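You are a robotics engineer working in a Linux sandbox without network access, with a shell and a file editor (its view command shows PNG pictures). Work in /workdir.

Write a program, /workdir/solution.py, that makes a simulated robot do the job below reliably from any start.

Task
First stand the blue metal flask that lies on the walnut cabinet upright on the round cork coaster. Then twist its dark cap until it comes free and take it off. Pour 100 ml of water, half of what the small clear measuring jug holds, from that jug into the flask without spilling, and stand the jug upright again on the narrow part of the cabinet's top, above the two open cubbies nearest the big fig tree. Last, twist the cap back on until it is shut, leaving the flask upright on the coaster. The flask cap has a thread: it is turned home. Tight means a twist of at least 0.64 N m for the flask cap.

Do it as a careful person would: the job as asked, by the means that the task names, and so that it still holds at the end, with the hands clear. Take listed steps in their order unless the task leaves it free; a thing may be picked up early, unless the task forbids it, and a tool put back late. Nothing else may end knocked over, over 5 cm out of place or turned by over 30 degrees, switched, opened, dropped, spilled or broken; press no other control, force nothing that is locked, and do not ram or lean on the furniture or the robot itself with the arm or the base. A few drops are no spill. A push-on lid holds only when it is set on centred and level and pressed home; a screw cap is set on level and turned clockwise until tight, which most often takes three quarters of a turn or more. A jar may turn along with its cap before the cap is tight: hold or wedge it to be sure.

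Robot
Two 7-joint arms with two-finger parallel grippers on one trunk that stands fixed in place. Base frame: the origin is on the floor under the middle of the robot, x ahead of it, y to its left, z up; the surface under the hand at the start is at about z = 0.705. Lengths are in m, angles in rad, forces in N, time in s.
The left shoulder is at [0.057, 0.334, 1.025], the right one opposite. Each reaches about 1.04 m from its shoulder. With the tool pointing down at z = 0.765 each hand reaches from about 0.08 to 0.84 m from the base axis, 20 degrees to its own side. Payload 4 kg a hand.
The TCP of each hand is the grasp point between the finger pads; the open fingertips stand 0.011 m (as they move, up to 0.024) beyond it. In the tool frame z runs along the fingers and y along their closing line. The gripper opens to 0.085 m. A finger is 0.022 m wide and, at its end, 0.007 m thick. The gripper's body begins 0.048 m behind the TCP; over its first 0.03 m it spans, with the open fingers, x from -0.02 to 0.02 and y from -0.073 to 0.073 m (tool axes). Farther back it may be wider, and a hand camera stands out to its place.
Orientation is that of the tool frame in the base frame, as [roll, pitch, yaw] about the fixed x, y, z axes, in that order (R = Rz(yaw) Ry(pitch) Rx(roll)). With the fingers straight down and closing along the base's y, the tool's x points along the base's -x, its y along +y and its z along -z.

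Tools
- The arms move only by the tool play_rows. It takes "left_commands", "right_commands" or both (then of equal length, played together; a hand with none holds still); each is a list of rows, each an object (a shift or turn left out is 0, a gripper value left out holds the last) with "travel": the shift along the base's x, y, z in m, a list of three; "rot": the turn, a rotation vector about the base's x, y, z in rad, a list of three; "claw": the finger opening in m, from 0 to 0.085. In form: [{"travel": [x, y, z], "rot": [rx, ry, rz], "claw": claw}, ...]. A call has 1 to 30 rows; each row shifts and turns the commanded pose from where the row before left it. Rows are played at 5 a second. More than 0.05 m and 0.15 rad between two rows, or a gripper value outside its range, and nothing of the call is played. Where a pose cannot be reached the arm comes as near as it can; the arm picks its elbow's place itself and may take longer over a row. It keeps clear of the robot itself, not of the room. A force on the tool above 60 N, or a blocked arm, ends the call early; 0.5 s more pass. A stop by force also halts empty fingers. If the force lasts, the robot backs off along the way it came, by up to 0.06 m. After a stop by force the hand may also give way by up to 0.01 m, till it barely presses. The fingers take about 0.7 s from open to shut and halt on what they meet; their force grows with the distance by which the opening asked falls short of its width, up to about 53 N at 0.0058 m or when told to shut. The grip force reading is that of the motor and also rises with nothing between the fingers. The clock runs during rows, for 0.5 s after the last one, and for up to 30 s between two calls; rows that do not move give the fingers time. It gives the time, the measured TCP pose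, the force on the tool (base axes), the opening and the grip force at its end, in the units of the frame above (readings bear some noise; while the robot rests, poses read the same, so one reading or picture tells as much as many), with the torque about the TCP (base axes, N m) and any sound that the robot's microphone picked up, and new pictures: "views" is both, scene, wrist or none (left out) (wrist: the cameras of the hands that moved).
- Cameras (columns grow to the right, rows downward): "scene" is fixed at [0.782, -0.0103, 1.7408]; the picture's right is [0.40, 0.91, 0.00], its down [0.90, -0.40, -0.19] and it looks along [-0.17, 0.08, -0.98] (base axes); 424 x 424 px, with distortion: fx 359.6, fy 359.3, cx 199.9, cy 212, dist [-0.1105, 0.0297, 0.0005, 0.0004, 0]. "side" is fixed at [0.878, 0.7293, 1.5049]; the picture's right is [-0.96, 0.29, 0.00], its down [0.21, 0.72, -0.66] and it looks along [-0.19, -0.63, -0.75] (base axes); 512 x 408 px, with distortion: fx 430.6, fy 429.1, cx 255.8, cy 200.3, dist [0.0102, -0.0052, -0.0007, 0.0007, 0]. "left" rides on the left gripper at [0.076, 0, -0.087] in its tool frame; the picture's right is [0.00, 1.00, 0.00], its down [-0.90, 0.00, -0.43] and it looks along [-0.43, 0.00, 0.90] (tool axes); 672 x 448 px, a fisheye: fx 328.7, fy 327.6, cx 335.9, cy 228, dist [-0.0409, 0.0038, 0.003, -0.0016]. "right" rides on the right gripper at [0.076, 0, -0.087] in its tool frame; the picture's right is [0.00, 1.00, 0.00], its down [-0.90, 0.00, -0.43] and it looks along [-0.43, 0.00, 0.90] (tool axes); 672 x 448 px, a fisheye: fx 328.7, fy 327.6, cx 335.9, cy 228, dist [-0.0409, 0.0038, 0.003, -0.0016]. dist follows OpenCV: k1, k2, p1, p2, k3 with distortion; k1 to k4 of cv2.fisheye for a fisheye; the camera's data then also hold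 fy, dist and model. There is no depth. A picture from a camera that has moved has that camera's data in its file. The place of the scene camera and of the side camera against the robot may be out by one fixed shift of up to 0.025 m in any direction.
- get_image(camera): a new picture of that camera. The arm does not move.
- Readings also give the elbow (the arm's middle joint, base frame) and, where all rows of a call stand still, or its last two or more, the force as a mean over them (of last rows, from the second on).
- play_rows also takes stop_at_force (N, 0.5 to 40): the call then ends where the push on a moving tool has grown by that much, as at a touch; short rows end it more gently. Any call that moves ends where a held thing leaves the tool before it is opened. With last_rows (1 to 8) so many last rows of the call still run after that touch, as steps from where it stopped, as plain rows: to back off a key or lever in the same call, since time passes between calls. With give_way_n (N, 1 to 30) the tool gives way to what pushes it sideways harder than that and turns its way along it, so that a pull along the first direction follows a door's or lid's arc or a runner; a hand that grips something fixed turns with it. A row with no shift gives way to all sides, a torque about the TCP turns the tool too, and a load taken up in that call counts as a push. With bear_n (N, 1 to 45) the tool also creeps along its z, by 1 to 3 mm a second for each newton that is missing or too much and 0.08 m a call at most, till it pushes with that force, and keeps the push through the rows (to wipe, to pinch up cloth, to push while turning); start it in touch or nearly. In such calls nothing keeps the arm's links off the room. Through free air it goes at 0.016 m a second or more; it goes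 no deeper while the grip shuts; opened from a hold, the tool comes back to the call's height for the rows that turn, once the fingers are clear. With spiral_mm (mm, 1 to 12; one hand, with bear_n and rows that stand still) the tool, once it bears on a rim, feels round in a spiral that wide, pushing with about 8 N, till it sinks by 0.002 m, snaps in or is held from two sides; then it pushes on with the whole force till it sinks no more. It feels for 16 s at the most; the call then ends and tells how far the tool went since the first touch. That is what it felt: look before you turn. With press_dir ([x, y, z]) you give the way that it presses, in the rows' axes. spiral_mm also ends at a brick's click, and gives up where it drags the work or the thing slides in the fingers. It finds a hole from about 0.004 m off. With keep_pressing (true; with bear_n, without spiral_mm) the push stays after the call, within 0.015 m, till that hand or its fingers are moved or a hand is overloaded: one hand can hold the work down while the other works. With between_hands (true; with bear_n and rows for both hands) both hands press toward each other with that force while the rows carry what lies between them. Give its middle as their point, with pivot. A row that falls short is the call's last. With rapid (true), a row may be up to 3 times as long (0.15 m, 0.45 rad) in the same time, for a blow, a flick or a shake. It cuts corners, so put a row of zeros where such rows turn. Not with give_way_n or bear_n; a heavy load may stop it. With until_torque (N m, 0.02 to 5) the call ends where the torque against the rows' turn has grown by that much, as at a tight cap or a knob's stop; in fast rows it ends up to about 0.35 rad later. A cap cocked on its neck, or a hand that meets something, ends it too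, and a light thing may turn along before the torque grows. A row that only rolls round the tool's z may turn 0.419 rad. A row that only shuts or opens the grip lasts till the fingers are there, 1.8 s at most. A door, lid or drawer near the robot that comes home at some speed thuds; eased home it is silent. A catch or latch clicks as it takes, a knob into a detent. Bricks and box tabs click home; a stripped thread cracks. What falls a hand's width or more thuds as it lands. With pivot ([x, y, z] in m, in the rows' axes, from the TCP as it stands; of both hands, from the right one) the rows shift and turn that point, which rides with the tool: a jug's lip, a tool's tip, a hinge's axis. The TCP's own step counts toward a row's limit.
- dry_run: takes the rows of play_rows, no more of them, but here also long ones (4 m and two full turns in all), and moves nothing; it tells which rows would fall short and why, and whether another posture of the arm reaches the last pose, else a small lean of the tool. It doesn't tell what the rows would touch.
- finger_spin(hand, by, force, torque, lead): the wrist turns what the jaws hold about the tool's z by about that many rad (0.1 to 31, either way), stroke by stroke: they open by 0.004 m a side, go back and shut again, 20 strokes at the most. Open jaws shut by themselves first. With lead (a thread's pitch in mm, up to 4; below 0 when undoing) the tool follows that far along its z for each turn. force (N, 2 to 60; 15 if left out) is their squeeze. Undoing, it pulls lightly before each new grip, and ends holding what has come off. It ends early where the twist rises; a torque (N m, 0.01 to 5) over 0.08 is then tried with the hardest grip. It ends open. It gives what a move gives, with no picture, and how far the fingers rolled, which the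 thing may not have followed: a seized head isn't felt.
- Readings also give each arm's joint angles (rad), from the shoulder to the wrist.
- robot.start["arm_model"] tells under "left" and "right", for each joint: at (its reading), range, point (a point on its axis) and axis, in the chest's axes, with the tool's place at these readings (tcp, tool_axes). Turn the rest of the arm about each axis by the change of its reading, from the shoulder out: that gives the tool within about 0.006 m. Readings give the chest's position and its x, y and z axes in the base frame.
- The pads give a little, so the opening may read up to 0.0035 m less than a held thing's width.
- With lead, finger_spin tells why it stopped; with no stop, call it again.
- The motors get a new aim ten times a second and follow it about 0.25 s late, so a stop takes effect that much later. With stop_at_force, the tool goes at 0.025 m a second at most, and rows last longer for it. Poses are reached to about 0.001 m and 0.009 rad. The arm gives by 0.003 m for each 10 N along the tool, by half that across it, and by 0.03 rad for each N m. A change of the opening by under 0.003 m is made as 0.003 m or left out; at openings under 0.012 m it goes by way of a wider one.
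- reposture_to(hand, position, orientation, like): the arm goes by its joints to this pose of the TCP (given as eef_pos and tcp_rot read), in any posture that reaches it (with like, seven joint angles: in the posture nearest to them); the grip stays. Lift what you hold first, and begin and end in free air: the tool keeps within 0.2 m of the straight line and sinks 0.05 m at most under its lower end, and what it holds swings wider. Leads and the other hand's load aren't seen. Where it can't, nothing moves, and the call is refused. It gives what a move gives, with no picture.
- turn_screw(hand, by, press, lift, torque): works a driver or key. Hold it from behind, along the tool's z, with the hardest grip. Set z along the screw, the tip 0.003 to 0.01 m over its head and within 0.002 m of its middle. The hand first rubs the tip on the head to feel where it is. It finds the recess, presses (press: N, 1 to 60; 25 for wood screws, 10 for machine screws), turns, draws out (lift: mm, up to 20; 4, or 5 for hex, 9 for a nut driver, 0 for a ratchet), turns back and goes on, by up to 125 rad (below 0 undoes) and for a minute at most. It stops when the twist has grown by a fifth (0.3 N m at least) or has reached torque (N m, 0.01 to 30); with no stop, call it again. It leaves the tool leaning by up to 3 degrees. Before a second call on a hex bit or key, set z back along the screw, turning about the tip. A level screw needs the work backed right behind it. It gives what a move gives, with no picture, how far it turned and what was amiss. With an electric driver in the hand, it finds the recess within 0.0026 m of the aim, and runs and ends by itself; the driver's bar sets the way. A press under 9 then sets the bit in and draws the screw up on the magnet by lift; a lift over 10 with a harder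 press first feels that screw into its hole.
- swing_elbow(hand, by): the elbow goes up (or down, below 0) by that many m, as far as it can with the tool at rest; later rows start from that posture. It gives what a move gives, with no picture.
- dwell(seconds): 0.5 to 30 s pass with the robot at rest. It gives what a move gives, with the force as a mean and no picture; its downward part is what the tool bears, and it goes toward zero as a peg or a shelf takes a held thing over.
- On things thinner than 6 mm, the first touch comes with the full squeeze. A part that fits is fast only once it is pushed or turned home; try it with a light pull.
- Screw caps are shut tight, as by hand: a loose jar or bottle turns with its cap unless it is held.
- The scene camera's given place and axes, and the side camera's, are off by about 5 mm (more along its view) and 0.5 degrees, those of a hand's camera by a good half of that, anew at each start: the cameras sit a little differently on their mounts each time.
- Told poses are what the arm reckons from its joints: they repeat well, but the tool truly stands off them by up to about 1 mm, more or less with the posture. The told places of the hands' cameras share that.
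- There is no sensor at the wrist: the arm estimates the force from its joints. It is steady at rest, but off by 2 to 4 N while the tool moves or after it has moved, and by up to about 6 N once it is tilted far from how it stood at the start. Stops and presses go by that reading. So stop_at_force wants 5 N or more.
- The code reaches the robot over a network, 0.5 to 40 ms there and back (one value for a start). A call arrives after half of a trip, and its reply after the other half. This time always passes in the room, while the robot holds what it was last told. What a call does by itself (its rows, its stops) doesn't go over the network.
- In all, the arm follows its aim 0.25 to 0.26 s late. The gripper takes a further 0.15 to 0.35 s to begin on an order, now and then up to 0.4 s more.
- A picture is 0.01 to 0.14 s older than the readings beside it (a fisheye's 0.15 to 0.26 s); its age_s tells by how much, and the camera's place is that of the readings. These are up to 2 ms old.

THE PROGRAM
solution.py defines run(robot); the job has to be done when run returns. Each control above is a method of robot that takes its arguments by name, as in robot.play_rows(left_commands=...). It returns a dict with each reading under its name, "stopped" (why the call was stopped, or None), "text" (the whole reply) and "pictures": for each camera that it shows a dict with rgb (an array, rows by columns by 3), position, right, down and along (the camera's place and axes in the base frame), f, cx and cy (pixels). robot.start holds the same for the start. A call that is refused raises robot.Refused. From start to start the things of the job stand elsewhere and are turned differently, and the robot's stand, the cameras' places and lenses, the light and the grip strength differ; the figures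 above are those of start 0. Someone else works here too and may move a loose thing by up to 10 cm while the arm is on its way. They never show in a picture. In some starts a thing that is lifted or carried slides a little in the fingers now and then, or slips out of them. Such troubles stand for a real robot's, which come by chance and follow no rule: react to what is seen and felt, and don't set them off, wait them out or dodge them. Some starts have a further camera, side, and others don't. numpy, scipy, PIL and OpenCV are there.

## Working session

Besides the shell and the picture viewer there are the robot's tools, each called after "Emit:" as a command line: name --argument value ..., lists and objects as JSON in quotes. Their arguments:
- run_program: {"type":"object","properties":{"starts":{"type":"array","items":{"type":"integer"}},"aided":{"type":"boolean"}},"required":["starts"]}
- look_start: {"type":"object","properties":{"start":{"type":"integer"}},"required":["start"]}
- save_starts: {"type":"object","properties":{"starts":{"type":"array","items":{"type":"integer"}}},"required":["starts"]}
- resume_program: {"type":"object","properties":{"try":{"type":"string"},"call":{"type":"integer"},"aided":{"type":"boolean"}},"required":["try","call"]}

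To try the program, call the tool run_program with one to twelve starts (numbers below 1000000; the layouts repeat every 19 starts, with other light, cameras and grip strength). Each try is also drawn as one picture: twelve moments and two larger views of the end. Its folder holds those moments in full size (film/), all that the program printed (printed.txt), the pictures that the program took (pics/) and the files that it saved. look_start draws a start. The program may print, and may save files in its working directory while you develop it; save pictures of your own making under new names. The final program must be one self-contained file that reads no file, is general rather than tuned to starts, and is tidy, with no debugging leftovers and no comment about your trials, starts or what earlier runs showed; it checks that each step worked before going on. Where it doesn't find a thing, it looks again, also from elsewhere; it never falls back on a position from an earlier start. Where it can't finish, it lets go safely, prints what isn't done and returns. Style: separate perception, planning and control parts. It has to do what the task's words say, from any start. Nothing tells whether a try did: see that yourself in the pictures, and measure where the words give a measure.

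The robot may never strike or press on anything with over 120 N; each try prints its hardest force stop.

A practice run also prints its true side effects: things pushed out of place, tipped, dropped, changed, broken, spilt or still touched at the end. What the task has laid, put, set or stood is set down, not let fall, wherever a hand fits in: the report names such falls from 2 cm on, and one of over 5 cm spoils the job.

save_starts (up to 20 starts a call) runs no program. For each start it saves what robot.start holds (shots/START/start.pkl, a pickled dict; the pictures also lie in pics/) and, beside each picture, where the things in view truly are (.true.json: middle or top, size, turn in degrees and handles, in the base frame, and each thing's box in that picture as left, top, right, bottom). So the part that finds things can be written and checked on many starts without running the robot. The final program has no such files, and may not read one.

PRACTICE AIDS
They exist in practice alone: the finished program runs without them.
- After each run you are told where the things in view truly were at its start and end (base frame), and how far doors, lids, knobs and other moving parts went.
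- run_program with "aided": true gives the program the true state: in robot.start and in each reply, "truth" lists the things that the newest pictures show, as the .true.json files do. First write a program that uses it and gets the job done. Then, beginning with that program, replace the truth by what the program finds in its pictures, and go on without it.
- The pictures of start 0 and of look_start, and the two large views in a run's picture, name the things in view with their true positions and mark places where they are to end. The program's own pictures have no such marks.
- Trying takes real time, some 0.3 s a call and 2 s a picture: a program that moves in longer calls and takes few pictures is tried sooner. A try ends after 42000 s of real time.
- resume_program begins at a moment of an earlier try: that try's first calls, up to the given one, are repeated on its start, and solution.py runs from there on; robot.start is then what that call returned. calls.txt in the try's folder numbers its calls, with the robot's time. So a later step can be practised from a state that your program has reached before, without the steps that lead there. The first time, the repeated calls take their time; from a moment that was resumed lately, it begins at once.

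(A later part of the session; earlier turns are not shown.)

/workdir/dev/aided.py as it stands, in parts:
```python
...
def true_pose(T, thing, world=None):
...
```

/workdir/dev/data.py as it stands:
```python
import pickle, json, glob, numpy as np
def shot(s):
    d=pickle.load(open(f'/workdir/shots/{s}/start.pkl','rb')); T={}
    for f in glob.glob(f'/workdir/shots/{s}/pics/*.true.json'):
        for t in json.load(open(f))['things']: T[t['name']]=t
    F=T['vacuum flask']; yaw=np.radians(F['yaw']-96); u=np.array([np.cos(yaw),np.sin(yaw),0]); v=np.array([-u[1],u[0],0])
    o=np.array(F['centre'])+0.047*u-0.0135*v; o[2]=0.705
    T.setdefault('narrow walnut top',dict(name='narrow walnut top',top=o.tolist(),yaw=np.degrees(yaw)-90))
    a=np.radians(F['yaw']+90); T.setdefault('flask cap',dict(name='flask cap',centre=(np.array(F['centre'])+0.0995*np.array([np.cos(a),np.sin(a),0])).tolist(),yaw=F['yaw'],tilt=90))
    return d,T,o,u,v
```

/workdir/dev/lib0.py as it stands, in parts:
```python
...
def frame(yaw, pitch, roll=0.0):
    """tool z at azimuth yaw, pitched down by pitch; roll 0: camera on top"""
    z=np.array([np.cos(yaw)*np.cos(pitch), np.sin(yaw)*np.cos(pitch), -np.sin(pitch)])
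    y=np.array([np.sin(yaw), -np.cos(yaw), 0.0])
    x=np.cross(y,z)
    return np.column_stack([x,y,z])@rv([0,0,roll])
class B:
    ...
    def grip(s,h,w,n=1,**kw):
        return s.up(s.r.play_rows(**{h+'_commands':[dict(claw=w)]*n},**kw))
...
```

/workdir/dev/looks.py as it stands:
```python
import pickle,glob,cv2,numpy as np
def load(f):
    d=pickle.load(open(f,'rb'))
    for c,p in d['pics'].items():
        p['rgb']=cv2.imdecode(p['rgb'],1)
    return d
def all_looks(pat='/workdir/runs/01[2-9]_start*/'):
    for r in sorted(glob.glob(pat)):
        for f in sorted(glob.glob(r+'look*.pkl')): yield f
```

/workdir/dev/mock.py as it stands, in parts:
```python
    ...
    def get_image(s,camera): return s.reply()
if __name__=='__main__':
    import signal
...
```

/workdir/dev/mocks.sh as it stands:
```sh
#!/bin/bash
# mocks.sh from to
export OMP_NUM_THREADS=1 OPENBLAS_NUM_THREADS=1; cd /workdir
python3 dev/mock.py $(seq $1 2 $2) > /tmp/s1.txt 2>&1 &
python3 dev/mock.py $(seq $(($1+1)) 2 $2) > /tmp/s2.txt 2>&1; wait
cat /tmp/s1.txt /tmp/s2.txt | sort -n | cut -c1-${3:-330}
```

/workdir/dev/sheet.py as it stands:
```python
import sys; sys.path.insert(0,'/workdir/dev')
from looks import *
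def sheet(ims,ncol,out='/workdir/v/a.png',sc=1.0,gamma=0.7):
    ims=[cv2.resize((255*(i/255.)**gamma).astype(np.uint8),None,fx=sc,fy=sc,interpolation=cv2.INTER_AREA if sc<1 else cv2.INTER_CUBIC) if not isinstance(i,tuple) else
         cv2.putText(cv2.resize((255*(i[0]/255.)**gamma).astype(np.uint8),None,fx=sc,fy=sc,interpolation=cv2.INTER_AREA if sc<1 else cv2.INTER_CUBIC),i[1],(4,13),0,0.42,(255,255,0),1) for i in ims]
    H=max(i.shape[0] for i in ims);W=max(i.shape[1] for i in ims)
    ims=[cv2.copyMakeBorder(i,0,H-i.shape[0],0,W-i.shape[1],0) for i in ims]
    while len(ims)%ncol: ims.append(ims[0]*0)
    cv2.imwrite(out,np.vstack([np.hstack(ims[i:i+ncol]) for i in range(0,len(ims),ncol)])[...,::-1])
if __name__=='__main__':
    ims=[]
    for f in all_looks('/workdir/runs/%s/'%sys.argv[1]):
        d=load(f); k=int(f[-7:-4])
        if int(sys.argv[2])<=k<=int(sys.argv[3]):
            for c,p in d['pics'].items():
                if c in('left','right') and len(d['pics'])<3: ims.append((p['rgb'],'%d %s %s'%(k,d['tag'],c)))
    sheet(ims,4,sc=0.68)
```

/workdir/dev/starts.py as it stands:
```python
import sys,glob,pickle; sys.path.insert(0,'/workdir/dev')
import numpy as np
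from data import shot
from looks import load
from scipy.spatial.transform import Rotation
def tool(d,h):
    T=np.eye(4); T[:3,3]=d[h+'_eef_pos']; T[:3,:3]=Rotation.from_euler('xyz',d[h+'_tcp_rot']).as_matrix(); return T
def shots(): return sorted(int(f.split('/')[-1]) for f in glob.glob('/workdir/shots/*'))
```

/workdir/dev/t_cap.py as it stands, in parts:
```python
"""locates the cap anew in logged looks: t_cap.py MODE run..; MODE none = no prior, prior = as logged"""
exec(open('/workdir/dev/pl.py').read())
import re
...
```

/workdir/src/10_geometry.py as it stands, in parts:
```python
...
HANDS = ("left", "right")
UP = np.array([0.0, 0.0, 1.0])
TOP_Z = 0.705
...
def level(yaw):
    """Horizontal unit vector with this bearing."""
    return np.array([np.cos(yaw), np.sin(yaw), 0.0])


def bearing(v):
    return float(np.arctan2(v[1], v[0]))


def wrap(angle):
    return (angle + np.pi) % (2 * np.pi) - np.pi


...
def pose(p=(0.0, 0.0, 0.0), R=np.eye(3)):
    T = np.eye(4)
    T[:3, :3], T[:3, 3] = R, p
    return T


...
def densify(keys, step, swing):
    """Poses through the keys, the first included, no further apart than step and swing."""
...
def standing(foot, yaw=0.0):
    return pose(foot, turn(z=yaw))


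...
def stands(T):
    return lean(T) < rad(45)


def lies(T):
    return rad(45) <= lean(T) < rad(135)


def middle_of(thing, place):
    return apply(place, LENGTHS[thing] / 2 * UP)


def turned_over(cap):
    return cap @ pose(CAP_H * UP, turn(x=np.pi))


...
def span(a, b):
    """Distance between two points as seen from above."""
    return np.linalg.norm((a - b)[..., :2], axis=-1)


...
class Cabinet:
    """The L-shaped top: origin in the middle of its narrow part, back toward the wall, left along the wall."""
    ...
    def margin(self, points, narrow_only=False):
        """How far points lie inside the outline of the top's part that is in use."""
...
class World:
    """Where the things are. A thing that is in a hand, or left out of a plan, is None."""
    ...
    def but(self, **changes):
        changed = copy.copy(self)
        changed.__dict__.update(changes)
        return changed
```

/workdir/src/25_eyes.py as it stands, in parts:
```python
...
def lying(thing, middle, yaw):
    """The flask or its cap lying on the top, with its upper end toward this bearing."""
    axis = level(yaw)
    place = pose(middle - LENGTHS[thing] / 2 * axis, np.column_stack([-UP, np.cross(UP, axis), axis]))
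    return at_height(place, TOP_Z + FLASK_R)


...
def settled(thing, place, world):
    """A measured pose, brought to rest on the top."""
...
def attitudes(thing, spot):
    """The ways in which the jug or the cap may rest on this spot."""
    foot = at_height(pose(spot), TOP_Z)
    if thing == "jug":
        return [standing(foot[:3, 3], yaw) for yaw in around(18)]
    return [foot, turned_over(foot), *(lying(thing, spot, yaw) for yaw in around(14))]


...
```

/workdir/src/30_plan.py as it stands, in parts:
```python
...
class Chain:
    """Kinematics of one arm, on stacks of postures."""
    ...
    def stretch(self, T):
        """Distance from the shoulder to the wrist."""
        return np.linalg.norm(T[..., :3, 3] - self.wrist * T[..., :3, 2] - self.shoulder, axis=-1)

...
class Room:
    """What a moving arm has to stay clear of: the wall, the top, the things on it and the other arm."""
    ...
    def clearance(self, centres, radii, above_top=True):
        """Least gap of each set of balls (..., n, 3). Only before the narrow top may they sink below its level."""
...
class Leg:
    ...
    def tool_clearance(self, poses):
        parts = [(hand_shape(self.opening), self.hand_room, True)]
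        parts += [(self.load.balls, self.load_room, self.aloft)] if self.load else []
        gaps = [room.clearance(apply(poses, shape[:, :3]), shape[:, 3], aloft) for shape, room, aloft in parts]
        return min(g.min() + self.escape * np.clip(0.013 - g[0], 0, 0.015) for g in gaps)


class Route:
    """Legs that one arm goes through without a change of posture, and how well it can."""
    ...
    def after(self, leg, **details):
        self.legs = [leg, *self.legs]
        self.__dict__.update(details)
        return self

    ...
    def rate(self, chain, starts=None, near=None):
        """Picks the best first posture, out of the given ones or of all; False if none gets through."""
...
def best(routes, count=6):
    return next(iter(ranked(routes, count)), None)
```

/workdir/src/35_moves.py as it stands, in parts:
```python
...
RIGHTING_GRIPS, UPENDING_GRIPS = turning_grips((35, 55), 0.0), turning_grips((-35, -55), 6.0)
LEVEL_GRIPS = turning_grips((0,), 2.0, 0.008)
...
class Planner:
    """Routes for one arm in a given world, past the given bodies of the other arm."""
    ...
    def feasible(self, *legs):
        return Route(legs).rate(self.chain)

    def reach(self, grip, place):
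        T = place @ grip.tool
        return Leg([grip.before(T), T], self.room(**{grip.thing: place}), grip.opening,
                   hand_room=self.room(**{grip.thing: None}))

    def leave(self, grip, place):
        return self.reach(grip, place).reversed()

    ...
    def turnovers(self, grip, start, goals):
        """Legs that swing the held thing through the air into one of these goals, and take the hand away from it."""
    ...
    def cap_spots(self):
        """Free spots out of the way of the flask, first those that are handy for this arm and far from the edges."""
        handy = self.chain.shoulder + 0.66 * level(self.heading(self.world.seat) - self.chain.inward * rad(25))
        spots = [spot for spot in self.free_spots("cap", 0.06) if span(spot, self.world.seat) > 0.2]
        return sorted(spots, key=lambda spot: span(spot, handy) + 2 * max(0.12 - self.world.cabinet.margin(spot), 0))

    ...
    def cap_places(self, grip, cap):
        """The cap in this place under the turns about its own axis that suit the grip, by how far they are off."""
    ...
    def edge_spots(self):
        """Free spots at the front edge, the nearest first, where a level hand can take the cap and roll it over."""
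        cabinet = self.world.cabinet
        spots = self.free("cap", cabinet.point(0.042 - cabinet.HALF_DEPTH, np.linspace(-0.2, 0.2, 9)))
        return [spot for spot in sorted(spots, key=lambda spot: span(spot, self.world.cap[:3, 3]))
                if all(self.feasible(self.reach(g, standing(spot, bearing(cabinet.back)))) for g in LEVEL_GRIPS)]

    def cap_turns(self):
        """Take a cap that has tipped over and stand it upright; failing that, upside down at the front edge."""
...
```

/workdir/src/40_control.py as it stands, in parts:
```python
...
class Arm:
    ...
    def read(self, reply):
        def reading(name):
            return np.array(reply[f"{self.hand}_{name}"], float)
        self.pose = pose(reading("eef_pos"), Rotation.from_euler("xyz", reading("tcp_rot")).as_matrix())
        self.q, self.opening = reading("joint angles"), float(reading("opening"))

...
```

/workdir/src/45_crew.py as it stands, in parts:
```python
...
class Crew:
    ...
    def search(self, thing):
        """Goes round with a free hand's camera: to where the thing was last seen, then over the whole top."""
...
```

```bash
cd /workdir && sed -n 160,208p /tmp/m3.txt | cut -c1-135
```

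```text
  #154 t334.8 play r n16 [0.7693, 0.194, 1.0721] o0.0100 F[0, 0, 0] M[0, 0, 0] q[0.43, 0.85, -0.31, 1.18, 0.21, -0.07, 0.01] | lag[0, 0
  #155 t339.9 play r n23 [0.7693, 0.194, 0.8271] o0.0100 F[0, 0, 0] M[0, 0, 0] q[0.46, 1.23, -0.24, 1.24, 0.22, -0.51, 0.05] | lag[0, 0
  #156 t343.2 play r n14 [0.7693, 0.194, 0.7901] o0.0100 F[0, 0, 0] M[0, 0, 0] q[0.47, 1.3, -0.23, 1.21, 0.23, -0.55, 0.05] | lag[0, 0,
  #157 t344.9 play r n1 [0.7693, 0.194, 0.7901] o0.0320 F[0, 0, 0] M[0, 0, 0] q[0.47, 1.3, -0.23, 1.21, 0.23, -0.55, 0.05] | lag[0, 0, 
  #158 t347.4 play r n10 [0.7001, 0.1303, 0.8242] o0.0320 F[0, 0, 0] M[0, 0, 0] q[0.41, 1.12, -0.23, 1.63, 0.21, -0.78, 0.09] | lag[0, 
  #159 t353.3 play l n27 [0.6172, 0.2444, 0.8223] o0.0850 F[0, 0, 0] M[0, 0, 0] q[0.09, 0.74, -0.38, 2.05, 1.98, 0.66, 0.74] | lag[0, 0
  #160 t356.4 play l n13 [0.6319, 0.3241, 0.8223] o0.0850 F[0, 0, 0] M[0, 0, 0] q[-0.75, 0.89, -0.74, 1.92, 2.69, -0.03, 1.42] | lag[0,
STEP shut_flask worker right t356
  #161 t357.9 play l n5 [0.6019, 0.3244, 0.9423] o0.0850 F[0, 0, 0] M[0, 0, 0] q[-0.8, 0.55, -0.73, 1.93, 2.63, -0.33, 1.31] | lag[0, 0
  #162 t361.9 repo l n0 [0.6607, 0.2229, 0.9974] o0.0850 F[0, 0, 0] M[0, 0, 0] q[-0.6, 0.73, -0.64, 1.53, 2.49, -0.8, -0.0] |
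  #163 t365.9 repo l n0 [0.6739, 0.1372, 1.0681] o0.0850 F[0, 0, 0] M[0, 0, 0] q[-0.4, 0.9, -0.55, 1.12, 2.34, -1.27, -1.32] |
  #164 t367.4 play r n5 [0.6027, 0.0603, 0.9042] o0.0320 F[0, 0, 0] M[0, 0, 0] q[0.35, 0.83, -0.24, 2.08, 0.18, -0.95, 0.1] | lag[0, 0,
  #165 t371.4 repo r n0 [0.604, -0.2165, 0.9318] o0.0320 F[0, 0, 0] M[0, 0, 0] q[-0.12, 0.84, -0.1, 2.44, 0.45, -1.45, 0.13] |
  #166 t372.9 play r n5 [0.6098, -0.2661, 0.7918] o0.0320 F[0, 0, 0] M[0, 0, 0] q[-0.22, 1.28, 0.0, 2.26, 0.63, -1.69, 0.24] | lag[0, 0
  #167 t374.6 play r n1 [0.6098, -0.2661, 0.7918] o0.0850 F[0, 0, 0] M[0, 0, 0] q[-0.22, 1.28, 0.0, 2.26, 0.63, -1.69, 0.24] | lag[0, 0
  #168 t377.1 play r n10 [0.699, -0.226, 0.771] o0.0850 F[0, 0, 0] M[0, 0, 0] q[-0.12, 1.28, -0.07, 1.99, 0.49, -1.44, 0.12] | lag[0, 0
  #169 t378.8 play r n1 [0.699, -0.226, 0.771] o0.0650 F[0, 0, 0] M[0, 0, 0] q[-0.12, 1.28, -0.07, 1.99, 0.49, -1.44, 0.12] | lag[0, 0,
  #170 t384.1 play l n24 [0.6782, 0.114, 0.7844] o0.0850 F[0, 0, 0] M[0, 0, 0] q[0.05, 1.18, -0.79, 1.88, 2.36, 1.23, -2.35] | lag[0, 0
  #171 t386.6 play l n10 [0.76, 0.1185, 0.727] o0.0850 F[0, 0, 0] M[0, 0, 0] q[0.04, 1.33, -0.72, 1.59, 2.44, 1.05, -2.25] | lag[0, 0, 
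  #172 t388.3 play l n1 [0.76, 0.1185, 0.727] o0.0650 F[0, 0, 0] M[0, 0, 0] q[0.04, 1.33, -0.72, 1.59, 2.44, 1.05, -2.25] | lag[0, 0, 0
  #173 t390.2 play l n7 [0.76, 0.1185, 0.827] o0.0650 F[0, 0, 0] M[0, 0, 0] q[0.01, 1.13, -0.79, 1.65, 2.25, 1.01, -2.12] | lag[0, 0, 0
  #174 t394.2 repo l n0 [0.6432, -0.143, 0.9635] o0.0650 F[0, 0, 0] M[0, 0, 0] q[-0.09, 1.22, -1.43, 1.54, 1.83, 0.62, -0.77] | HELD ca
  #175 t396.1 play l n7 [0.699, -0.226, 0.9635] o0.0650 F[0, 0, 0] M[0, 0, 0] q[0.14, 1.31, -1.42, 1.14, 1.65, 0.65, -0.47] | lag[0, 0,
  #176 t398.0 play l n7 [0.699, -0.226, 0.9635] o0.0650 F[0, 0, 0] M[0, 0, 0] q[0.62, 1.24, -1.12, 0.86, 1.98, 1.26, -1.48] | lag[0, 0,
  #177 t399.3 play l n4 [0.699, -0.226, 0.9435] o0.0650 F[0, 0, 0] M[0, 0, 0] q[0.61, 1.26, -1.1, 0.88, 2.0, 1.25, -1.52] | lag[0, 0, 0
  #178 t402.0 play l n11 [0.699, -0.226, 0.9155] o0.0650 F[0, 0, 0] M[0, 0, 0] q[0.61, 1.29, -1.09, 0.9, 2.03, 1.24, -1.56] | lag[0, 0,
  #179 t404.7 play l n11 [0.699, -0.226, 0.9169] o0.0650 F[0, 0, 0] M[0, 0, 0] q[0.15, 1.3, -1.25, 1.17, 1.66, 0.5, -0.58] | lag[0, 0, 
  #180 t406.4 play l n1 [0.699, -0.226, 0.9169] o0.0850 F[0, 0, 0] M[0, 0, 0] q[0.15, 1.3, -1.25, 1.17, 1.66, 0.5, -0.58] | lag[0, 0, 0
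  #181 t408.3 play l n7 [0.699, -0.226, 0.9179] o0.0850 F[0, 0, 0] M[0, 0, 0] q[0.62, 1.26, -1.0, 0.9, 1.96, 1.2, -1.58] | lag[0, 0, 0]
  #182 t410.0 play l n1 [0.699, -0.226, 0.9179] o0.0650 F[0, 0, 0] M[0, 0, 0] q[0.62, 1.26, -1.0, 0.9, 1.96, 1.2, -1.58] | lag[0, 0, 0]
  #183 t412.7 play l n11 [0.699, -0.226, 0.9164] o0.0650 F[0, 0, 0] M[0, 0, 0] q[0.16, 1.26, -1.17, 1.18, 1.6, 0.44, -0.58] | lag[0, 0,
  #184 t414.4 play l n1 [0.699, -0.226, 0.9164] o0.0850 F[0, 0, 0] M[0, 0, 0] q[0.16, 1.26, -1.17, 1.18, 1.6, 0.44, -0.58] | lag[0, 0, 
  #185 t416.3 play l n7 [0.699, -0.226, 0.9174] o0.0850 F[0, 0, 0] M[0, 0, 0] q[0.65, 1.23, -0.89, 0.91, 1.87, 1.15, -1.6] | lag[0, 0, 
  #186 t418.0 play l n1 [0.699, -0.226, 0.9174] o0.0650 F[0, 0, 0] M[0, 0, 0] q[0.65, 1.23, -0.89, 0.91, 1.87, 1.15, -1.6] | lag[0, 0, 
  #187 t420.7 play l n11 [0.699, -0.226, 0.9158] o0.0650 F[0, 0, 0] M[0, 0, 0] q[0.18, 1.22, -1.08, 1.18, 1.52, 0.38, -0.58] | lag[0, 0
  #188 t422.4 play l n1 [0.699, -0.226, 0.9158] o0.0850 F[0, 0, 0] M[0, 0, 0] q[0.18, 1.22, -1.08, 1.18, 1.52, 0.38, -0.58] | lag[0, 0,
  #189 t424.3 play l n7 [0.699, -0.226, 0.9168] o0.0850 F[0, 0, 0] M[0, 0, 0] q[0.68, 1.19, -0.76, 0.91, 1.76, 1.08, -1.62] | lag[0, 0,
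  #190 t426.0 play l n1 [0.699, -0.226, 0.9168] o0.0650 F[0, 0, 0] M[0, 0, 0] q[0.68, 1.19, -0.76, 0.91, 1.76, 1.08, -1.62] | lag[0, 0,
  #191 t428.7 play l n11 [0.699, -0.226, 0.9153] o0.0650 F[0, 0, 0] M[0, 0, 0] q[0.21, 1.17, -0.97, 1.18, 1.42, 0.31, -0.56] | lag[0, 0
  #192 t430.4 play l n1 [0.699, -0.226, 0.9153] o0.0850 F[0, 0, 0] M[0, 0, 0] q[0.21, 1.17, -0.97, 1.18, 1.42, 0.31, -0.56] | lag[0, 0,
  #193 t432.3 play l n7 [0.699, -0.226, 0.9163] o0.0850 F[0, 0, 0] M[0, 0, 0] q[0.74, 1.14, -0.54, 0.91, 1.6, 0.98, -1.63] | lag[0, 0, 
  #194 t434.0 play l n1 [0.699, -0.226, 0.9163] o0.0650 F[0, 0, 0] M[0, 0, 0] q[0.74, 1.14, -0.54, 0.91, 1.6, 0.98, -1.63] | lag[0, 0, 
  #195 t436.7 play l n11 [0.699, -0.226, 0.9147] o0.0650 F[0, 0, 0] M[0, 0, 0] q[0.23, 1.14, -0.88, 1.18, 1.31, 0.26, -0.52] | lag[0, 0
  #196 t438.4 play l n1 [0.699, -0.226, 0.9147] o0.0850 F[0, 0, 0] M[0, 0, 0] q[0.23, 1.14, -0.88, 1.18, 1.31, 0.26, -0.52] | lag[0, 0,
  #197 t440.3 play l n7 [0.699, -0.226, 0.9157] o0.0850 F[0, 0, 0] M[0, 0, 0] q[0.85, 1.09, -0.24, 0.92, 1.35, 0.84, -1.61] | lag[0, 0,
  #198 t442.0 play l n1 [0.699, -0.226, 0.9157] o0.0650 F[0, 0, 0] M[0, 0, 0] q[0.85, 1.09, -0.24, 0.92, 1.35, 0.84, -1.61] | lag[0, 0,
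  #199 t444.7 play l n11 [0.699, -0.226, 0.9142] o0.0650 F[0, 0, 0] M[0, 0, 0] q[0.57, 0.96, -0.07, 1.2, 1.81, -0.27, -1.56] | lag[0, 0
  #200 t446.4 play l n1 [0.699, -0.226, 0.9142] o0.0850 F[0, 0, 0] M[0, 0, 0] q[0.57, 0.96, -0.07, 1.2, 1.81, -0.27, -1.56] | lag[0, 0,
  #201 t448.3 play l n7 [0.699, -0.226, 0.9152] o0.0850 F[0, 0, 0] M[0, 0, 0] q[0.87, 1.09, -0.19, 0.92, 1.3, 0.82, -1.6] | lag[0, 0, 0
```

```bash
cd /workdir && cat > dev/drift.py <<'P'
import re,sys,numpy as np
for run in sys.argv[1:]:
    L=[l for l in open(run+'/log.txt') if ' oM[' in l and 'STOP' not in l]
    Q=np.array([eval(re.search(r' q(\[.*?\])',l)[1]) for l in L])
    if len(Q): print(run[5:],len(Q),'first',Q[0],'last',Q[-1],'min|q6| %.2f'%np.abs(Q[:,5]).min())
P
python3 dev/drift.py runs/021_* runs/024_*
```

```text
021_start57 6 first [-0.37  1.08 -1.12  1.73  2.04  0.23 -1.05] last [-0.31  0.99 -1.    1.7   1.86  0.13 -0.96] min|q6| 0.11
021_start59 6 first [-0.16  1.18 -1.11  1.06  0.67  0.66  0.48] last [-0.1   1.1  -0.89  1.06  0.34  0.6   0.66] min|q6| 0.60
021_start61 8 first [ 0.11  1.42 -1.42  0.82  1.19  0.61  0.21] last [ 0.12  1.42 -1.39  0.79  1.12  0.6   0.26] min|q6| 0.59
021_start63 18 first [ 0.3   1.23 -0.24  0.57  0.87  0.52 -0.78] last [ 0.22  1.28 -0.6   0.55  1.25  0.6  -0.85] min|q6| 0.52
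021_start65 6 first [-0.07  1.24 -1.15  0.91  0.52  0.83  0.8 ] last [-0.04  1.19 -1.    0.91  0.34  0.81  0.88] min|q6| 0.81
021_start66 17 first [ 0.04  1.35 -1.15  0.74  1.26  0.51 -0.17] last [ 0.2   1.18 -0.41  0.75  0.05  0.33  0.41] min|q6| 0.32
021_start67 18 first [ 0.06  1.39 -1.18  0.57  1.17  0.56 -0.02] last [ 0.41  1.23  0.53  0.61 -1.21  0.58  0.88] min|q6| 0.42
021_start69 6 first [ 0.83  0.7   0.46  1.91  0.29 -0.39 -0.55] last [ 0.76  0.68  0.34  1.91  0.11 -0.36 -0.33] min|q6| 0.36
021_start70 5 first [-0.04  1.29 -1.17  0.74  0.55  0.93  0.83] last [-0.01  1.21 -0.95  0.78  0.28  0.86  0.89] min|q6| 0.86
021_start71 5 first [ 0.04  1.11 -0.82  0.76  0.35  1.06  0.78] last [ 0.04  1.1  -0.8   0.78  0.36  1.05  0.73] min|q6| 1.05
021_start73 6 first [ 0.18  1.08 -0.67  0.76  0.29  0.99  0.6 ] last [ 0.18  1.08 -0.66  0.76  0.28  0.99  0.61] min|q6| 0.99
021_start75 6 first [ 0.1   1.2  -1.12  0.71  0.78  1.09  0.44] last [ 0.11  1.18 -1.04  0.71  0.69  1.08  0.47] min|q6| 1.08
024_start42 10 first [ 0.15  1.3  -1.13  0.94  1.32  0.44 -0.28] last [ 0.19  1.25 -0.97  0.94  1.2   0.37 -0.31] min|q6| 0.37
024_start62 8 first [-0.23  1.33 -1.26  1.05  1.15  0.47  0.07] last [-0.22  1.35 -1.27  1.04  1.16  0.49  0.08] min|q6| 0.47
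024_start68 4 first [-0.12  1.26 -0.98  0.68  0.31  0.91  0.94] last [-0.1   1.24 -0.89  0.66  0.22  0.93  0.96] min|q6| 0.91
024_start82 18 first [ 0.27  1.24 -0.36  0.58  1.05  0.54 -0.87] last [ 0.21  1.28 -0.63  0.56  1.29  0.61 -0.86] min|q6| 0.54
024_start83 5 first [-0.1   0.91 -0.59  1.49  1.94 -0.17 -1.25] last [-0.13  0.93 -0.64  1.49  2.07 -0.13 -1.33] min|q6| 0.13
024_start84 6 first [ 0.16  1.13 -0.86  0.73  0.5   1.02  0.53] last [ 0.16  1.14 -0.88  0.72  0.52  1.04  0.52] min|q6| 1.02
024_start85 17 first [ 0.04  1.34 -1.14  0.74  1.25  0.5  -0.19] last [ 0.2   1.18 -0.38  0.75  0.02  0.34  0.41] min|q6| 0.33
024_start86 18 first [ 0.09  1.42 -1.25  0.49  1.19  0.6   0.03] last [ 0.41  1.25  0.55  0.56 -1.18  0.59  0.82] min|q6| 0.45
024_start88 6 first [ 0.41  1.13 -0.98  1.32  1.82  1.63 -2.12] last [ 0.38  1.19 -1.09  1.32  1.91  1.71 -2.08] min|q6| 1.63
024_start92 6 first [ 0.16  1.09 -0.73  0.76  0.36  0.99  0.58] last [ 0.17  1.1  -0.72  0.75  0.36  1.    0.57] min|q6| 0.99
```

```bash
cd /workdir && time DROP=2 LIMIT=400 timeout 570 dev/mocks.sh 0 11 400
```

```text
real	9m30.005s
user	0m0.009s
sys	0m0.000s
```

```bash
cd /workdir && cat /tmp/s1.txt /tmp/s2.txt | sort -n | cut -c1-420; ps aux | grep mock.py | head
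```

```text
  route = self.travel(arm, routes)
  try: rep=f(**kw)
/workdir/dev/aided.py:15: UserWarning: Gimbal lock detected. Setting third angle to zero since it is not possible to uniquely determine all angles.
/workdir/src/45_crew.py:65: UserWarning: Gimbal lock detected. Setting third angle to zero since it is not possible to uniquely determine all angles.
0 BADCAP jug -0.10 0.10 sim 374 real 400 repo 15 meaN shaN star oper shar pour pour shur shar shur shar shur shar shur shar shur shar shur shar shur shar shur  ['DROP side 51 uv [ 0.1  -0.34] d [ 0.23 -0.18]', 'Trouble: the cap slipped out of the left hand.', 'Trouble: the right hand finds no way to the flask.', 'Trouble: the right hand finds no way to the flask.', 'Trouble: the right hand finds no way to the flask.'
1 BADCAP jug -0.10 0.10 sim 431 real 229 repo 13 meaN shaN star oper shar pour pour shur shar shur shar shur shar shur shar shur shar shur shar shur shar shur shar shur shar shur shar shur  ['DROP down uv [ 0.02 -0.14] d [0.09 0.  ]', 'Trouble: the cap slipped out of the left hand.', 'Trouble: the right hand finds no way to the flask.', 'Trouble: the right hand finds no way to the flask.', 'Trouble: the right hand fi
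2  jug -0.10 0.05 sim 453 real 41 repo 11 meaN shaN star oper shar pour shur Nonr  ['DROP down uv [-0.13  0.12] d [0.01 0.25]', 'Trouble: the cap slipped out of the left hand.']
4  jug -0.05 -0.05 sim 459 real 38 repo 12 meaN shaN star oper shar pour shur Nonr  ['DROP side -129 uv [-0.14 -0.18] d [-0.08  0.11]', 'Trouble: the cap slipped out of the left hand.']
6  jug 0.00 0.10 sim 624 real 32 repo 16 meaN shaN stal stal opel shal poul poul shul Nonl  ['DROP down uv [0.01 0.17] d [-0.05  0.36]', 'Trouble: the cap slipped out of the right hand.']
agent    13019  0.0  0.0   4320  2640 ?        S    09:17   0:00 grep mock.py
```

```bash
cd /workdir && cat > dev/t_right.py <<'P'
"""plans the righting of a dropped cap: t_right.py n k.."""
exec(open('/workdir/dev/pl.py').read())
n=int(sys.argv[1])
def setup(k):
    d,T,o,u,v=shot(k); w=World(Cabinet(standing(o,bearing(u)))); w.coaster=true_pose(T,'coaster'); w.flask=standing(w.seat); w.jug=true_pose(T,'jug'); w.capped=False
    return w,{h:Chain(d,h) for h in HANDS}
def sample(k,i,w,ch):
    rnd=np.random.default_rng(100*k+i); cab=w.cabinet; tw='right' if k in (6,12) else 'left'; home=Planner(ch[tw],w).cap_spots()[0]
    start=w.seat-0.10*level(bearing(w.seat-ch[tw].shoulder)); 
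    while True:
        f=rnd.uniform(0,1); p=start+f*(home-start)+rnd.normal(size=3)*0.08; p[2]=TOP_Z
        if cab.margin(p)>0.035 and Room(w).clearance((p+0.02*UP)[None,None],0.04,False)[0]>0.003 and span(p,w.seat)>0.09: break
    A=attitudes('cap',p); return A[1] if rnd.random()<0.5 else lying('cap',p,rnd.uniform(-np.pi,np.pi))
if __name__=='__main__':
  for k in map(int,sys.argv[2:]):
    w0,ch=setup(k); cab=w0.cabinet
    for i in range(n):
        w=w0.but(cap=sample(k,i,w0,ch)); p=middle_of('cap',w.cap); t0=time.time()
        out='%d.%d %s uv %.2f %.2f dflask %.2f:'%(k,i,'side %4.0f'%np.degrees(wrap(bearing(w.cap[:3,2])-bearing(cab.back))) if lies(w.cap) else 'down     ',(p-cab.origin)@cab.back,(p-cab.origin)@cab.left,span(p,w.seat))
        for _ in range(4):
            plans={h:best(Planner(ch[h],w).cap_turns()) for h in HANDS}; able=[h for h in HANDS if plans[h]]
            if not able: out+=' FAIL'; break
            h=max(able,key=lambda h:plans[h].score); r=plans[h]; w.cap=settled('cap',r.goal,w)
            out+=' %s%+.0f(%.1f)'%(h[0],np.degrees(-np.arcsin(r.grip.tool[2,2])),r.score+r.cost)
            if stands(w.cap): break
        else: out+=' LOOP'
        print(out,'%.0fs'%(time.time()-t0),flush=True)
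P
export OMP_NUM_THREADS=1; time (timeout 560 python3 dev/t_right.py 6 $(seq 0 2 18) > /tmp/r1.txt 2>&1 & timeout 560 python3 dev/t_right.py 6 $(seq 1 2 18) > /tmp/r2.txt 2>&1; wait); cat /tmp/r1.txt /tmp/r2.txt | sort -n
```

```text
0.0 side  149 uv -0.12 0.11 dflask 0.26: l+35(3.2) 0s
0.1 down      uv -0.07 0.05 dflask 0.21: r-35(3.2) r-0(3.1) 4s
0.2 down      uv -0.02 0.02 dflask 0.20: r-35(3.2) r-0(3.1) 4s
0.3 side   31 uv -0.09 -0.07 dflask 0.10: l-0(2.3) 0s
0.4 side  -44 uv -0.07 0.27 dflask 0.43: l-0(2.2) 1s
0.5 down      uv -0.08 -0.08 dflask 0.09: l-35(2.7) r-0(3.1) 4s
1.0 side   35 uv -0.04 0.21 dflask 0.36: l-35(3.1) l-0(2.5) 1s
1.1 side  -99 uv -0.09 0.13 dflask 0.27: l+35(3.0) 1s
1.2 side  -13 uv 0.04 0.03 dflask 0.20: FAIL 3s
1.3 down      uv -0.01 -0.01 dflask 0.14: l-35(3.2) r-0(3.1) 1s
1.4 down      uv -0.02 0.10 dflask 0.25: l-35(3.2) r-0(3.1) 1s
1.5 down      uv 0.01 0.25 dflask 0.40: l-35(3.2) l-0(2.5) 1s
2.0 side   18 uv -0.15 0.06 dflask 0.19: l-0(2.7) 1s
2.1 side    7 uv -0.10 0.03 dflask 0.16: l-35(3.2) r-0(3.1) 1s
2.2 down      uv -0.05 0.07 dflask 0.21: l-35(3.2) r-0(3.1) 1s
2.3 down      uv -0.12 0.21 dflask 0.34: l-35(3.2) l-0(2.4) 1s
2.4 down      uv -0.12 0.25 dflask 0.37: l-35(3.2) l-0(2.4) 1s
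2.5 down      uv -0.04 0.05 dflask 0.20: l-35(3.2) r-0(3.1) 1s
3.0 side   20 uv -0.14 -0.06 dflask 0.24: r-0(2.8) 1s
3.1 side  -24 uv 0.01 0.10 dflask 0.41: l-35(2.7) r-0(3.1) 3s
3.2 down      uv -0.14 -0.17 dflask 0.13: l-35(3.2) l-0(2.7) 3s
3.3 down      uv 0.05 -0.04 dflask 0.30: l-35(3.2) r-0(2.4) 3s
3.4 down      uv -0.14 -0.05 dflask 0.25: r-0(2.4) 1s
3.5 down      uv -0.14 -0.13 dflask 0.16: l-0(2.6) 2s
4.0 side   31 uv -0.14 -0.08 dflask 0.23: l-0(2.6) 1s
4.1 side   34 uv -0.07 0.07 dflask 0.36: l-0(2.6) 1s
4.2 down      uv -0.02 0.01 dflask 0.31: l-35(3.2) r-0(3.1) 2s
4.3 down      uv -0.02 -0.11 dflask 0.19: r-35(3.2) r-0(2.5) 2s
4.4 down      uv -0.11 -0.08 dflask 0.22: l-35(3.2) r-0(2.5) 1s
4.5 side   -5 uv 0.13 -0.02 dflask 0.33: FAIL 3s
5.0 down      uv -0.14 0.05 dflask 0.23: r-0(2.8) 1s
5.1 side  178 uv -0.03 0.18 dflask 0.31: l+35(3.2) 0s
5.2 down      uv -0.09 -0.10 dflask 0.10: l-35(3.2) r-0(2.8) 2s
5.3 side   43 uv -0.08 0.23 dflask 0.37: l-0(2.9) 0s
5.4 side  164 uv -0.12 0.03 dflask 0.21: l+35(3.2) 2s
5.5 side   63 uv -0.07 0.19 dflask 0.33: l-0(3.0) 1s
6.0 down      uv -0.23 -0.47 dflask 0.41: l-35(3.2) l-0(2.9) 2s
6.1 side   36 uv -0.17 -0.44 dflask 0.35: r-0(3.1) 1s
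6.2 side  -18 uv -0.06 -0.17 dflask 0.13: FAIL 0s
6.3 down      uv 0.05 -0.30 dflask 0.12: FAIL 0s
6.4 side  153 uv -0.25 -0.37 dflask 0.36: l+35(3.2) 1s
6.5 down      uv -0.18 -0.46 dflask 0.37: r-35(3.2) l-0(2.9) 2s
7.0 side   73 uv -0.00 0.12 dflask 0.29: l-0(2.3) 0s
7.1 side  -72 uv -0.12 0.19 dflask 0.34: l+35(3.1) 0s
7.2 down      uv 0.01 0.08 dflask 0.26: l-35(3.2) l-35(3.2) l-35(3.2) l-35(3.2) LOOP 10s
7.3 side  144 uv -0.14 0.01 dflask 0.16: l+35(3.2) 1s
7.4 side  160 uv -0.08 -0.03 dflask 0.12: l+35(3.2) 2s
7.5 side  131 uv -0.08 0.06 dflask 0.21: l+35(3.2) 0s
8.0 side   11 uv -0.10 -0.07 dflask 0.17: l-0(2.6) 1s
8.1 side  -48 uv -0.04 0.16 dflask 0.40: l-0(1.9) 1s
8.2 side  -63 uv -0.08 0.01 dflask 0.24: l-0(2.6) 1s
8.3 side -102 uv -0.11 -0.05 dflask 0.19: l+35(3.1) 3s
8.4 down      uv -0.13 0.25 dflask 0.49: l-35(2.7) r-35(3.2) r-0(2.2) 7s
8.5 down      uv 0.10 0.11 dflask 0.38: l-35(2.7) r-0(2.2) 4s
9.0 side   -1 uv -0.12 -0.01 dflask 0.20: l-0(2.6) 1s
9.1 side -118 uv -0.11 0.09 dflask 0.25: l+35(3.1) 3s
9.2 down      uv -0.03 0.04 dflask 0.17: l-35(3.2) r-0(3.1) 2s
9.3 down      uv -0.12 0.17 dflask 0.33: l-35(3.2) r-0(3.0) 2s
9.4 down      uv -0.04 -0.04 dflask 0.11: l-35(3.2) r-0(2.5) 2s
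9.5 down      uv 0.01 0.20 dflask 0.31: l-35(3.2) l-0(1.9) 3s
10.0 side -111 uv -0.06 0.20 dflask 0.36: l+35(3.1) 0s
10.1 down      uv -0.04 0.00 dflask 0.18: l-35(3.2) r-0(3.1) 2s
10.2 down      uv -0.15 0.13 dflask 0.35: l-0(2.0) 3s
10.3 side   80 uv -0.02 -0.15 dflask 0.12: FAIL 0s
10.4 side  121 uv -0.00 -0.07 dflask 0.11: l+35(3.2) 0s
10.5 side  172 uv -0.02 -0.11 dflask 0.11: l+35(3.2) 3s
11.0 down      uv 0.01 0.06 dflask 0.17: r-35(3.2) r-0(3.1) 4s
11.1 down      uv -0.15 0.09 dflask 0.26: r-0(2.1) 3s
11.2 down      uv -0.06 0.10 dflask 0.22: r-35(3.2) r-0(2.1) 4s
11.3 side    8 uv -0.13 -0.10 dflask 0.15: r-0(2.7) 1s
11.4 down      uv -0.05 -0.03 dflask 0.11: r-35(3.2) r-0(3.0) 4s
11.5 side  -28 uv -0.09 0.01 dflask 0.17: l-0(2.8) 2s
12.0 side   93 uv -0.31 -0.53 dflask 0.56: l+35(3.0) 1s
12.1 down      uv -0.17 -0.46 dflask 0.42: l-35(3.1) l-35(3.2) l-35(3.2) l-35(3.2) LOOP 14s
12.2 side -104 uv -0.06 -0.04 dflask 0.14: l-0(1.8) 1s
12.3 side   63 uv -0.42 -0.55 dflask 0.66: l+35(3.0) 1s
12.4 down      uv -0.49 -0.53 dflask 0.70: l-35(2.7) l-35(3.2) l-35(3.2) l-35(3.2) LOOP 6s
12.5 side -115 uv -0.37 -0.44 dflask 0.55: r+35(3.1) 6s
13.0 side   -2 uv -0.14 0.19 dflask 0.31: l-0(2.6) 1s
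13.1 down      uv -0.15 0.01 dflask 0.14: r-0(3.0) 1s
13.2 side  -92 uv -0.02 0.13 dflask 0.25: l-0(2.5) 0s
13.3 down      uv -0.11 0.02 dflask 0.13: l-35(3.2) r-0(3.1) 1s
13.4 side  154 uv -0.08 -0.01 dflask 0.10: l+35(3.2) 3s
13.5 down      uv -0.14 0.19 dflask 0.30: l-0(2.0) 2s
14.0 down      uv 0.05 0.03 dflask 0.22: l-35(3.2) r-0(3.1) 1s
14.1 side  -39 uv -0.02 0.07 dflask 0.21: l-35(3.0) r-0(3.0) 2s
14.2 side  101 uv -0.11 0.07 dflask 0.18: l+35(3.2) 0s
14.3 side  135 uv -0.04 0.03 dflask 0.16: l+35(3.2) 0s
14.4 down      uv -0.00 0.22 dflask 0.35: l-35(3.2) l-0(2.5) 3s
14.5 side  -76 uv -0.03 0.25 dflask 0.38: l-0(2.4) 0s
15.0 down      uv -0.05 -0.05 dflask 0.24: l-35(3.2) r-0(2.9) 2s
15.1 side  117 uv -0.08 -0.19 dflask 0.11: l+35(3.2) 2s
15.2 side  164 uv -0.04 0.14 dflask 0.43: l+35(3.2) 0s
15.3 side  -14 uv -0.04 -0.03 dflask 0.27: l-35(3.1) r-0(3.1) 3s
15.4 side   70 uv -0.11 -0.14 dflask 0.15: l+35(3.0) 2s
15.5 side   90 uv -0.02 0.09 dflask 0.39: l+35(3.0) 0s
16.0 down      uv -0.14 -0.03 dflask 0.10: r-0(2.8) 1s
16.1 down      uv -0.06 0.19 dflask 0.32: l-35(3.2) l-0(1.9) 3s
16.2 side   46 uv -0.08 0.22 dflask 0.35: l-0(2.4) 2s
16.3 side   67 uv -0.05 0.01 dflask 0.15: l-0(2.7) 0s
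16.4 down      uv 0.04 0.09 dflask 0.27: l-35(3.2) r-0(3.1) 1s
16.5 down      uv -0.10 0.25 dflask 0.37: l-35(3.2) l-0(1.9) 2s
17.0 side  102 uv -0.01 0.13 dflask 0.25: l+35(3.1) 0s
17.1 side -146 uv -0.04 0.08 dflask 0.21: l+35(3.1) 3s
17.2 down      uv -0.02 0.17 dflask 0.29: l-35(2.7) r-35(3.2) r-0(2.2) 7s
17.3 side  -39 uv -0.11 0.00 dflask 0.17: l-0(2.8) 1s
17.4 down      uv 0.06 -0.03 dflask 0.09: FAIL 1s
17.5 side  -17 uv 0.05 -0.02 dflask 0.11: l-35(2.8) r-0(3.1) 3s
18.0 down      uv 0.06 0.19 dflask 0.35: l-35(3.2) l-0(1.9) 3s
18.1 down      uv -0.15 0.05 dflask 0.17: r-0(3.1) 1s
18.2 down      uv -0.15 0.23 dflask 0.35: l-0(1.6) 2s
18.3 side  115 uv -0.15 -0.03 dflask 0.09: l+35(3.2) 1s
18.4 side  -74 uv -0.00 -0.05 dflask 0.12: l-35(3.1) r-0(3.1) 2s
18.5 down      uv -0.15 0.13 dflask 0.25: r-0(3.0) 1s
real	1m53.329s
user	3m36.845s
sys	0m0.121s
```

```bash
cd /workdir && cat > /tmp/d1.py <<'P'
import sys; sys.argv=['x','0']; __name__='m'
exec(open('/workdir/dev/t_right.py').read())
for k,i in ((1,2),(4,5),(6,2),(6,3),(10,3),(17,4)):
    w,ch=setup(k); w.cap=sample(k,i,w,ch); cab=w.cabinet
    print(k,i,'seat',((w.seat-cab.origin)@cab.frame[:3,:2]).round(2),'jug',((w.jug[:3,3]-cab.origin)@cab.frame[:3,:2]).round(2),'cap',((w.cap[:3,3]-cab.origin)@cab.frame[:3,:2]).round(2))
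    for h in HANDS:
        p=Planner(ch[h],w); print(' ',h,'edge',len(p.edge_spots()),'dist %.2f'%span(ch[h].shoulder,w.cap[:3,3]),end=' ')
        for g in RIGHTING_GRIPS+LEVEL_GRIPS+UPENDING_GRIPS:
            o=''
            for t,P in p.cap_places(g,w.cap):
                L=p.reach(g,P); sp=ch[h].upper+ch[h].fore-ch[h].stretch(np.array(L.keys)).max(); tc=L.tool_clearance(densify(L.keys,.035,.16))
                o+='r' if sp<0.003 else 'c' if tc<0.01 else 'Y' if p.feasible(L) else 'a'
            print('%+.0f:%s'%(np.degrees(-np.arcsin(g.tool[2,2])),o),end=' ')
        print()
P
python3 /tmp/d1.py
```

```text
1 2 seat [-0.07 -0.14] jug [-0.1  -0.31] cap [0.02 0.03]
  left edge 5 dist 0.90 +35:rrr +35:rrr +55:rrr +55:rrr -0:rrr -0:rrr -35:rrr -35:rrr -55:YYY -55:YYY 
  right edge 3 dist 0.97 +35:rrr +35:rrr +55:rrr +55:rrr -0:rrr -0:rrr -35:rrr -35:rrr -55:rrr -55:rrr 
4 5 seat [-0.06 -0.29] jug [ 0.12 -0.23] cap [ 0.1  -0.02]
  left edge 8 dist 0.93 +35:rrr +35:rrr +55:rrr +55:rrr -0:rrr -0:rrr -35:rrr -35:rrr -55:YYY -55:YYY 
  right edge 6 dist 1.00 +35:rrr +35:rrr +55:rrr +55:rrr -0:rrr -0:rrr -35:rrr -35:rrr -55:rrr -55:rrr 
6 2 seat [ 0.06 -0.19] jug [-0.1  -0.29] cap [-0.08 -0.16]
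  left edge 8 dist 0.85 +35:rrr +35:rrr +55:rrr +55:rrr -0:rrr -0:rrr -35:ccc -35:ccc -55:ccc -55:ccc 
  right edge 5 dist 0.82 +35:rrr +35:rrr +55:rrr +55:rrr -0:rrr -0:rrr -35:crc -35:crc -55:ccc -55:ccc 
6 3 seat [ 0.06 -0.19] jug [-0.1  -0.29] cap [ 0.05 -0.3 ]
  left edge 8 dist 1.04 +35:rrrrr +35:rrrrr +55:rrrrr +55:rrrrr -0:r -0:r -35:rrrrr -35:rrrrr -55:rrrrr -55:rrrrr 
  right edge 5 dist 0.91 +35:rrrrr +35:rrrrr +55:rrrrr +55:rrrrr -0:c -0:c -35:cccrr -35:cccrr -55:rrrrr -55:rrrrr 
10 3 seat [ 0.1  -0.12] jug [ 0.02 -0.3 ] cap [-0.02 -0.17]
  left edge 9 dist 0.87 +35:rrr +35:rrr +55:rrr +55:rrr -0:rrr -0:rrr -35:rrr -35:rrr -55:rrr -55:rrr 
  right edge 7 dist 0.83 +35:rrr +35:rrr +55:rrr +55:rrr -0:rrr -0:rrr -35:rcr -35:rcr -55:rcr -55:rcr 
17 4 seat [ 0.01 -0.12] jug [ 0.06 -0.29] cap [ 0.06 -0.03]
  left edge 9 dist 0.83 +35:rrrrr +35:rrrrr +55:rrrrr +55:rrrrr -0:c -0:c -35:ccccc -35:ccccc -55:cccYc -55:cccYc 
  right edge 7 dist 0.93 +35:rrrrr +35:rrrrr +55:rrrrr +55:rrrrr -0:r -0:r -35:cccrr -35:cccrr -55:rrrrr -55:rrrrr 
```

```bash
cd /workdir && cat dev/why.py | head -30; cat > /tmp/d2.py <<'P'
import sys; sys.argv=['x','0']; __name__='m'
exec(open('/workdir/dev/t_right.py').read())
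k,i=1,2
w,ch=setup(k); w.cap=sample(k,i,w,ch); p=Planner(ch['left'],w); c=ch['left']
for g in UPENDING_GRIPS[2:]:
    P=p.cap_places(g,w.cap)[0][1]
    for spot in p.edge_spots()[:2]:
        for t,goal in p.cap_places(g,turned_over(pose(spot)))[:2]:
            print('leave',p.feasible(p.leave(g,goal)),end=' ')
            for r in p.turnovers(g,P,[(0,goal)]):
                r.after(p.reach(g,P)); print([('%.0f'%(1e3*L.tool_clearance(densify(L.keys,.035,.16)))) for L in r.legs],[int(Route(r.legs[:n]).rate(c)) for n in range(1,6)],end=' ')
            print()
P
python3 /tmp/d2.py
```

```text
import sys; sys.path.insert(0,'/workdir/dev')
import mock
from mock import *
np.set_printoptions(precision=2,suppress=True,linewidth=170)
old=Job.travel
def ang(T): return np.degrees([bearing(T[:3,2]),-np.arcsin(T[2,2]),np.arctan2(T[2,1],T[2,0])]).round()
def tv(self,arm,routes):
    try: return old(self,arm,routes)
    except Trouble:
        print('FROM',traceback.format_stack()[-2].split('\n')[1].strip()); print(' now',arm.hand,arm.aim[:3,3],ang(arm.aim),arm.q,'routes',len(routes))
        P=self.planner(arm); leg=Leg([],P.room(),arm.opening,arm.load)
        print(' clearance',leg.tool_clearance(arm.aim[None]),P.room().clearance(*arm_balls(arm.chain.forward(arm.q[None])[1])),'outlets',len(list(P.outlets(arm.q,arm.aim,arm.opening,arm.load))),'slack',arm.chain.slack(arm.q))
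        for r in routes[:3]: print('  to',r.start[:3,3],ang(r.start),r.postures[0],'%.2f'%r.score,'cl %.3f'%leg.tool_clearance(r.start[None]),len(list(P.outlets(r.postures[0],r.start,arm.opening,arm.load))))
        raise KeyboardInterrupt
Job.travel=tv
for k in map(int,sys.argv[1:]):
    out=io.StringIO()
    try:
        with contextlib.redirect_stdout(out): run(Mock(k%19,np.random.default_rng(k) if k>=19 else None))
    except KeyboardInterrupt: pass
    print(k,'\n'.join([l.replace('np.float64','') for l in out.getvalue().splitlines() if not l.startswith(('  #','pull','turned','real','stroke'))][:16]))
leave True ['27', '24', '44', '10', '14'] [1, 1, 1, 0, 0] ['27', '24', '44', '10', '14'] [1, 1, 1, 0, 0] ['27', '24', '87', '10', '14'] [1, 1, 1, 0, 0] ['27', '24', '76', '10', '14'] [1, 1, 1, 0, 0] ['27', '24', '95', '10', '14'] [1, 1, 1, 0, 0] ['27', '24', '92', '10', '14'] [1, 1, 1, 0, 0] 
leave True ['27', '24', '44', '10', '14'] [1, 1, 1, 0, 0] ['27', '24', '44', '10', '14'] [1, 1, 1, 0, 0] ['27', '24', '87', '10', '14'] [1, 1, 1, 0, 0] ['27', '24', '82', '10', '14'] [1, 1, 1, 0, 0] ['27', '24', '95', '10', '14'] [1, 1, 1, 0, 0] ['27', '24', '93', '10', '14'] [1, 1, 1, 0, 0] 
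leave True ['27', '24', '44', '10', '14'] [1, 1, 1, 0, 0] ['27', '24', '44', '10', '14'] [1, 1, 1, 0, 0] ['27', '24', '82', '10', '14'] [1, 1, 1, 0, 0] ['27', '24', '61', '10', '14'] [1, 1, 1, 0, 0] ['27', '24', '85', '10', '14'] [1, 1, 1, 0, 0] ['27', '24', '76', '10', '14'] [1, 1, 1, 0, 0] 
leave True ['27', '24', '44', '10', '14'] [1, 1, 1, 0, 0] ['27', '24', '44', '10', '14'] [1, 1, 1, 0, 0] ['27', '24', '83', '10', '14'] [1, 1, 1, 0, 0] ['27', '24', '67', '10', '14'] [1, 1, 1, 0, 0] ['27', '24', '85', '10', '14'] [1, 1, 1, 0, 0] ['27', '24', '76', '10', '14'] [1, 1, 1, 0, 0] 
leave True ['11', '13', '44', '10', '14'] [1, 1, 1, 0, 0] ['11', '13', '44', '10', '14'] [1, 1, 1, 0, 0] ['11', '13', '87', '10', '14'] [1, 1, 1, 0, 0] ['11', '13', '86', '10', '14'] [1, 1, 1, 0, 0] ['11', '13', '95', '10', '14'] [1, 1, 1, 0, 0] ['11', '13', '92', '10', '14'] [1, 1, 1, 0, 0] 
leave True ['11', '13', '44', '10', '14'] [1, 1, 1, 0, 0] ['11', '13', '44', '10', '14'] [1, 1, 1, 0, 0] ['11', '13', '87', '10', '14'] [1, 1, 1, 0, 0] ['11', '13', '87', '10', '14'] [1, 1, 1, 0, 0] ['11', '13', '95', '10', '14'] [1, 1, 1, 0, 0] ['11', '13', '93', '10', '14'] [1, 1, 1, 0, 0] 
leave True ['11', '13', '44', '10', '14'] [1, 1, 1, 0, 0] ['11', '13', '44', '10', '14'] [1, 1, 1, 0, 0] ['11', '13', '73', '10', '14'] [1, 1, 1, 0, 0] ['11', '13', '73', '10', '14'] [1, 1, 1, 0, 0] ['11', '13', '85', '10', '14'] [1, 1, 1, 0, 0] ['11', '13', '76', '10', '14'] [1, 1, 1, 0, 0] 
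leave True ['11', '13', '44', '10', '14'] [1, 1, 1, 0, 0] ['11', '13', '44', '10', '14'] [1, 1, 1, 0, 0] ['11', '13', '83', '10', '14'] [1, 1, 1, 0, 0] ['11', '13', '73', '10', '14'] [1, 1, 1, 0, 0] ['11', '13', '85', '10', '14'] [1, 1, 1, 0, 0] ['11', '13', '76', '10', '14'] [1, 1, 1, 0, 0] 
```

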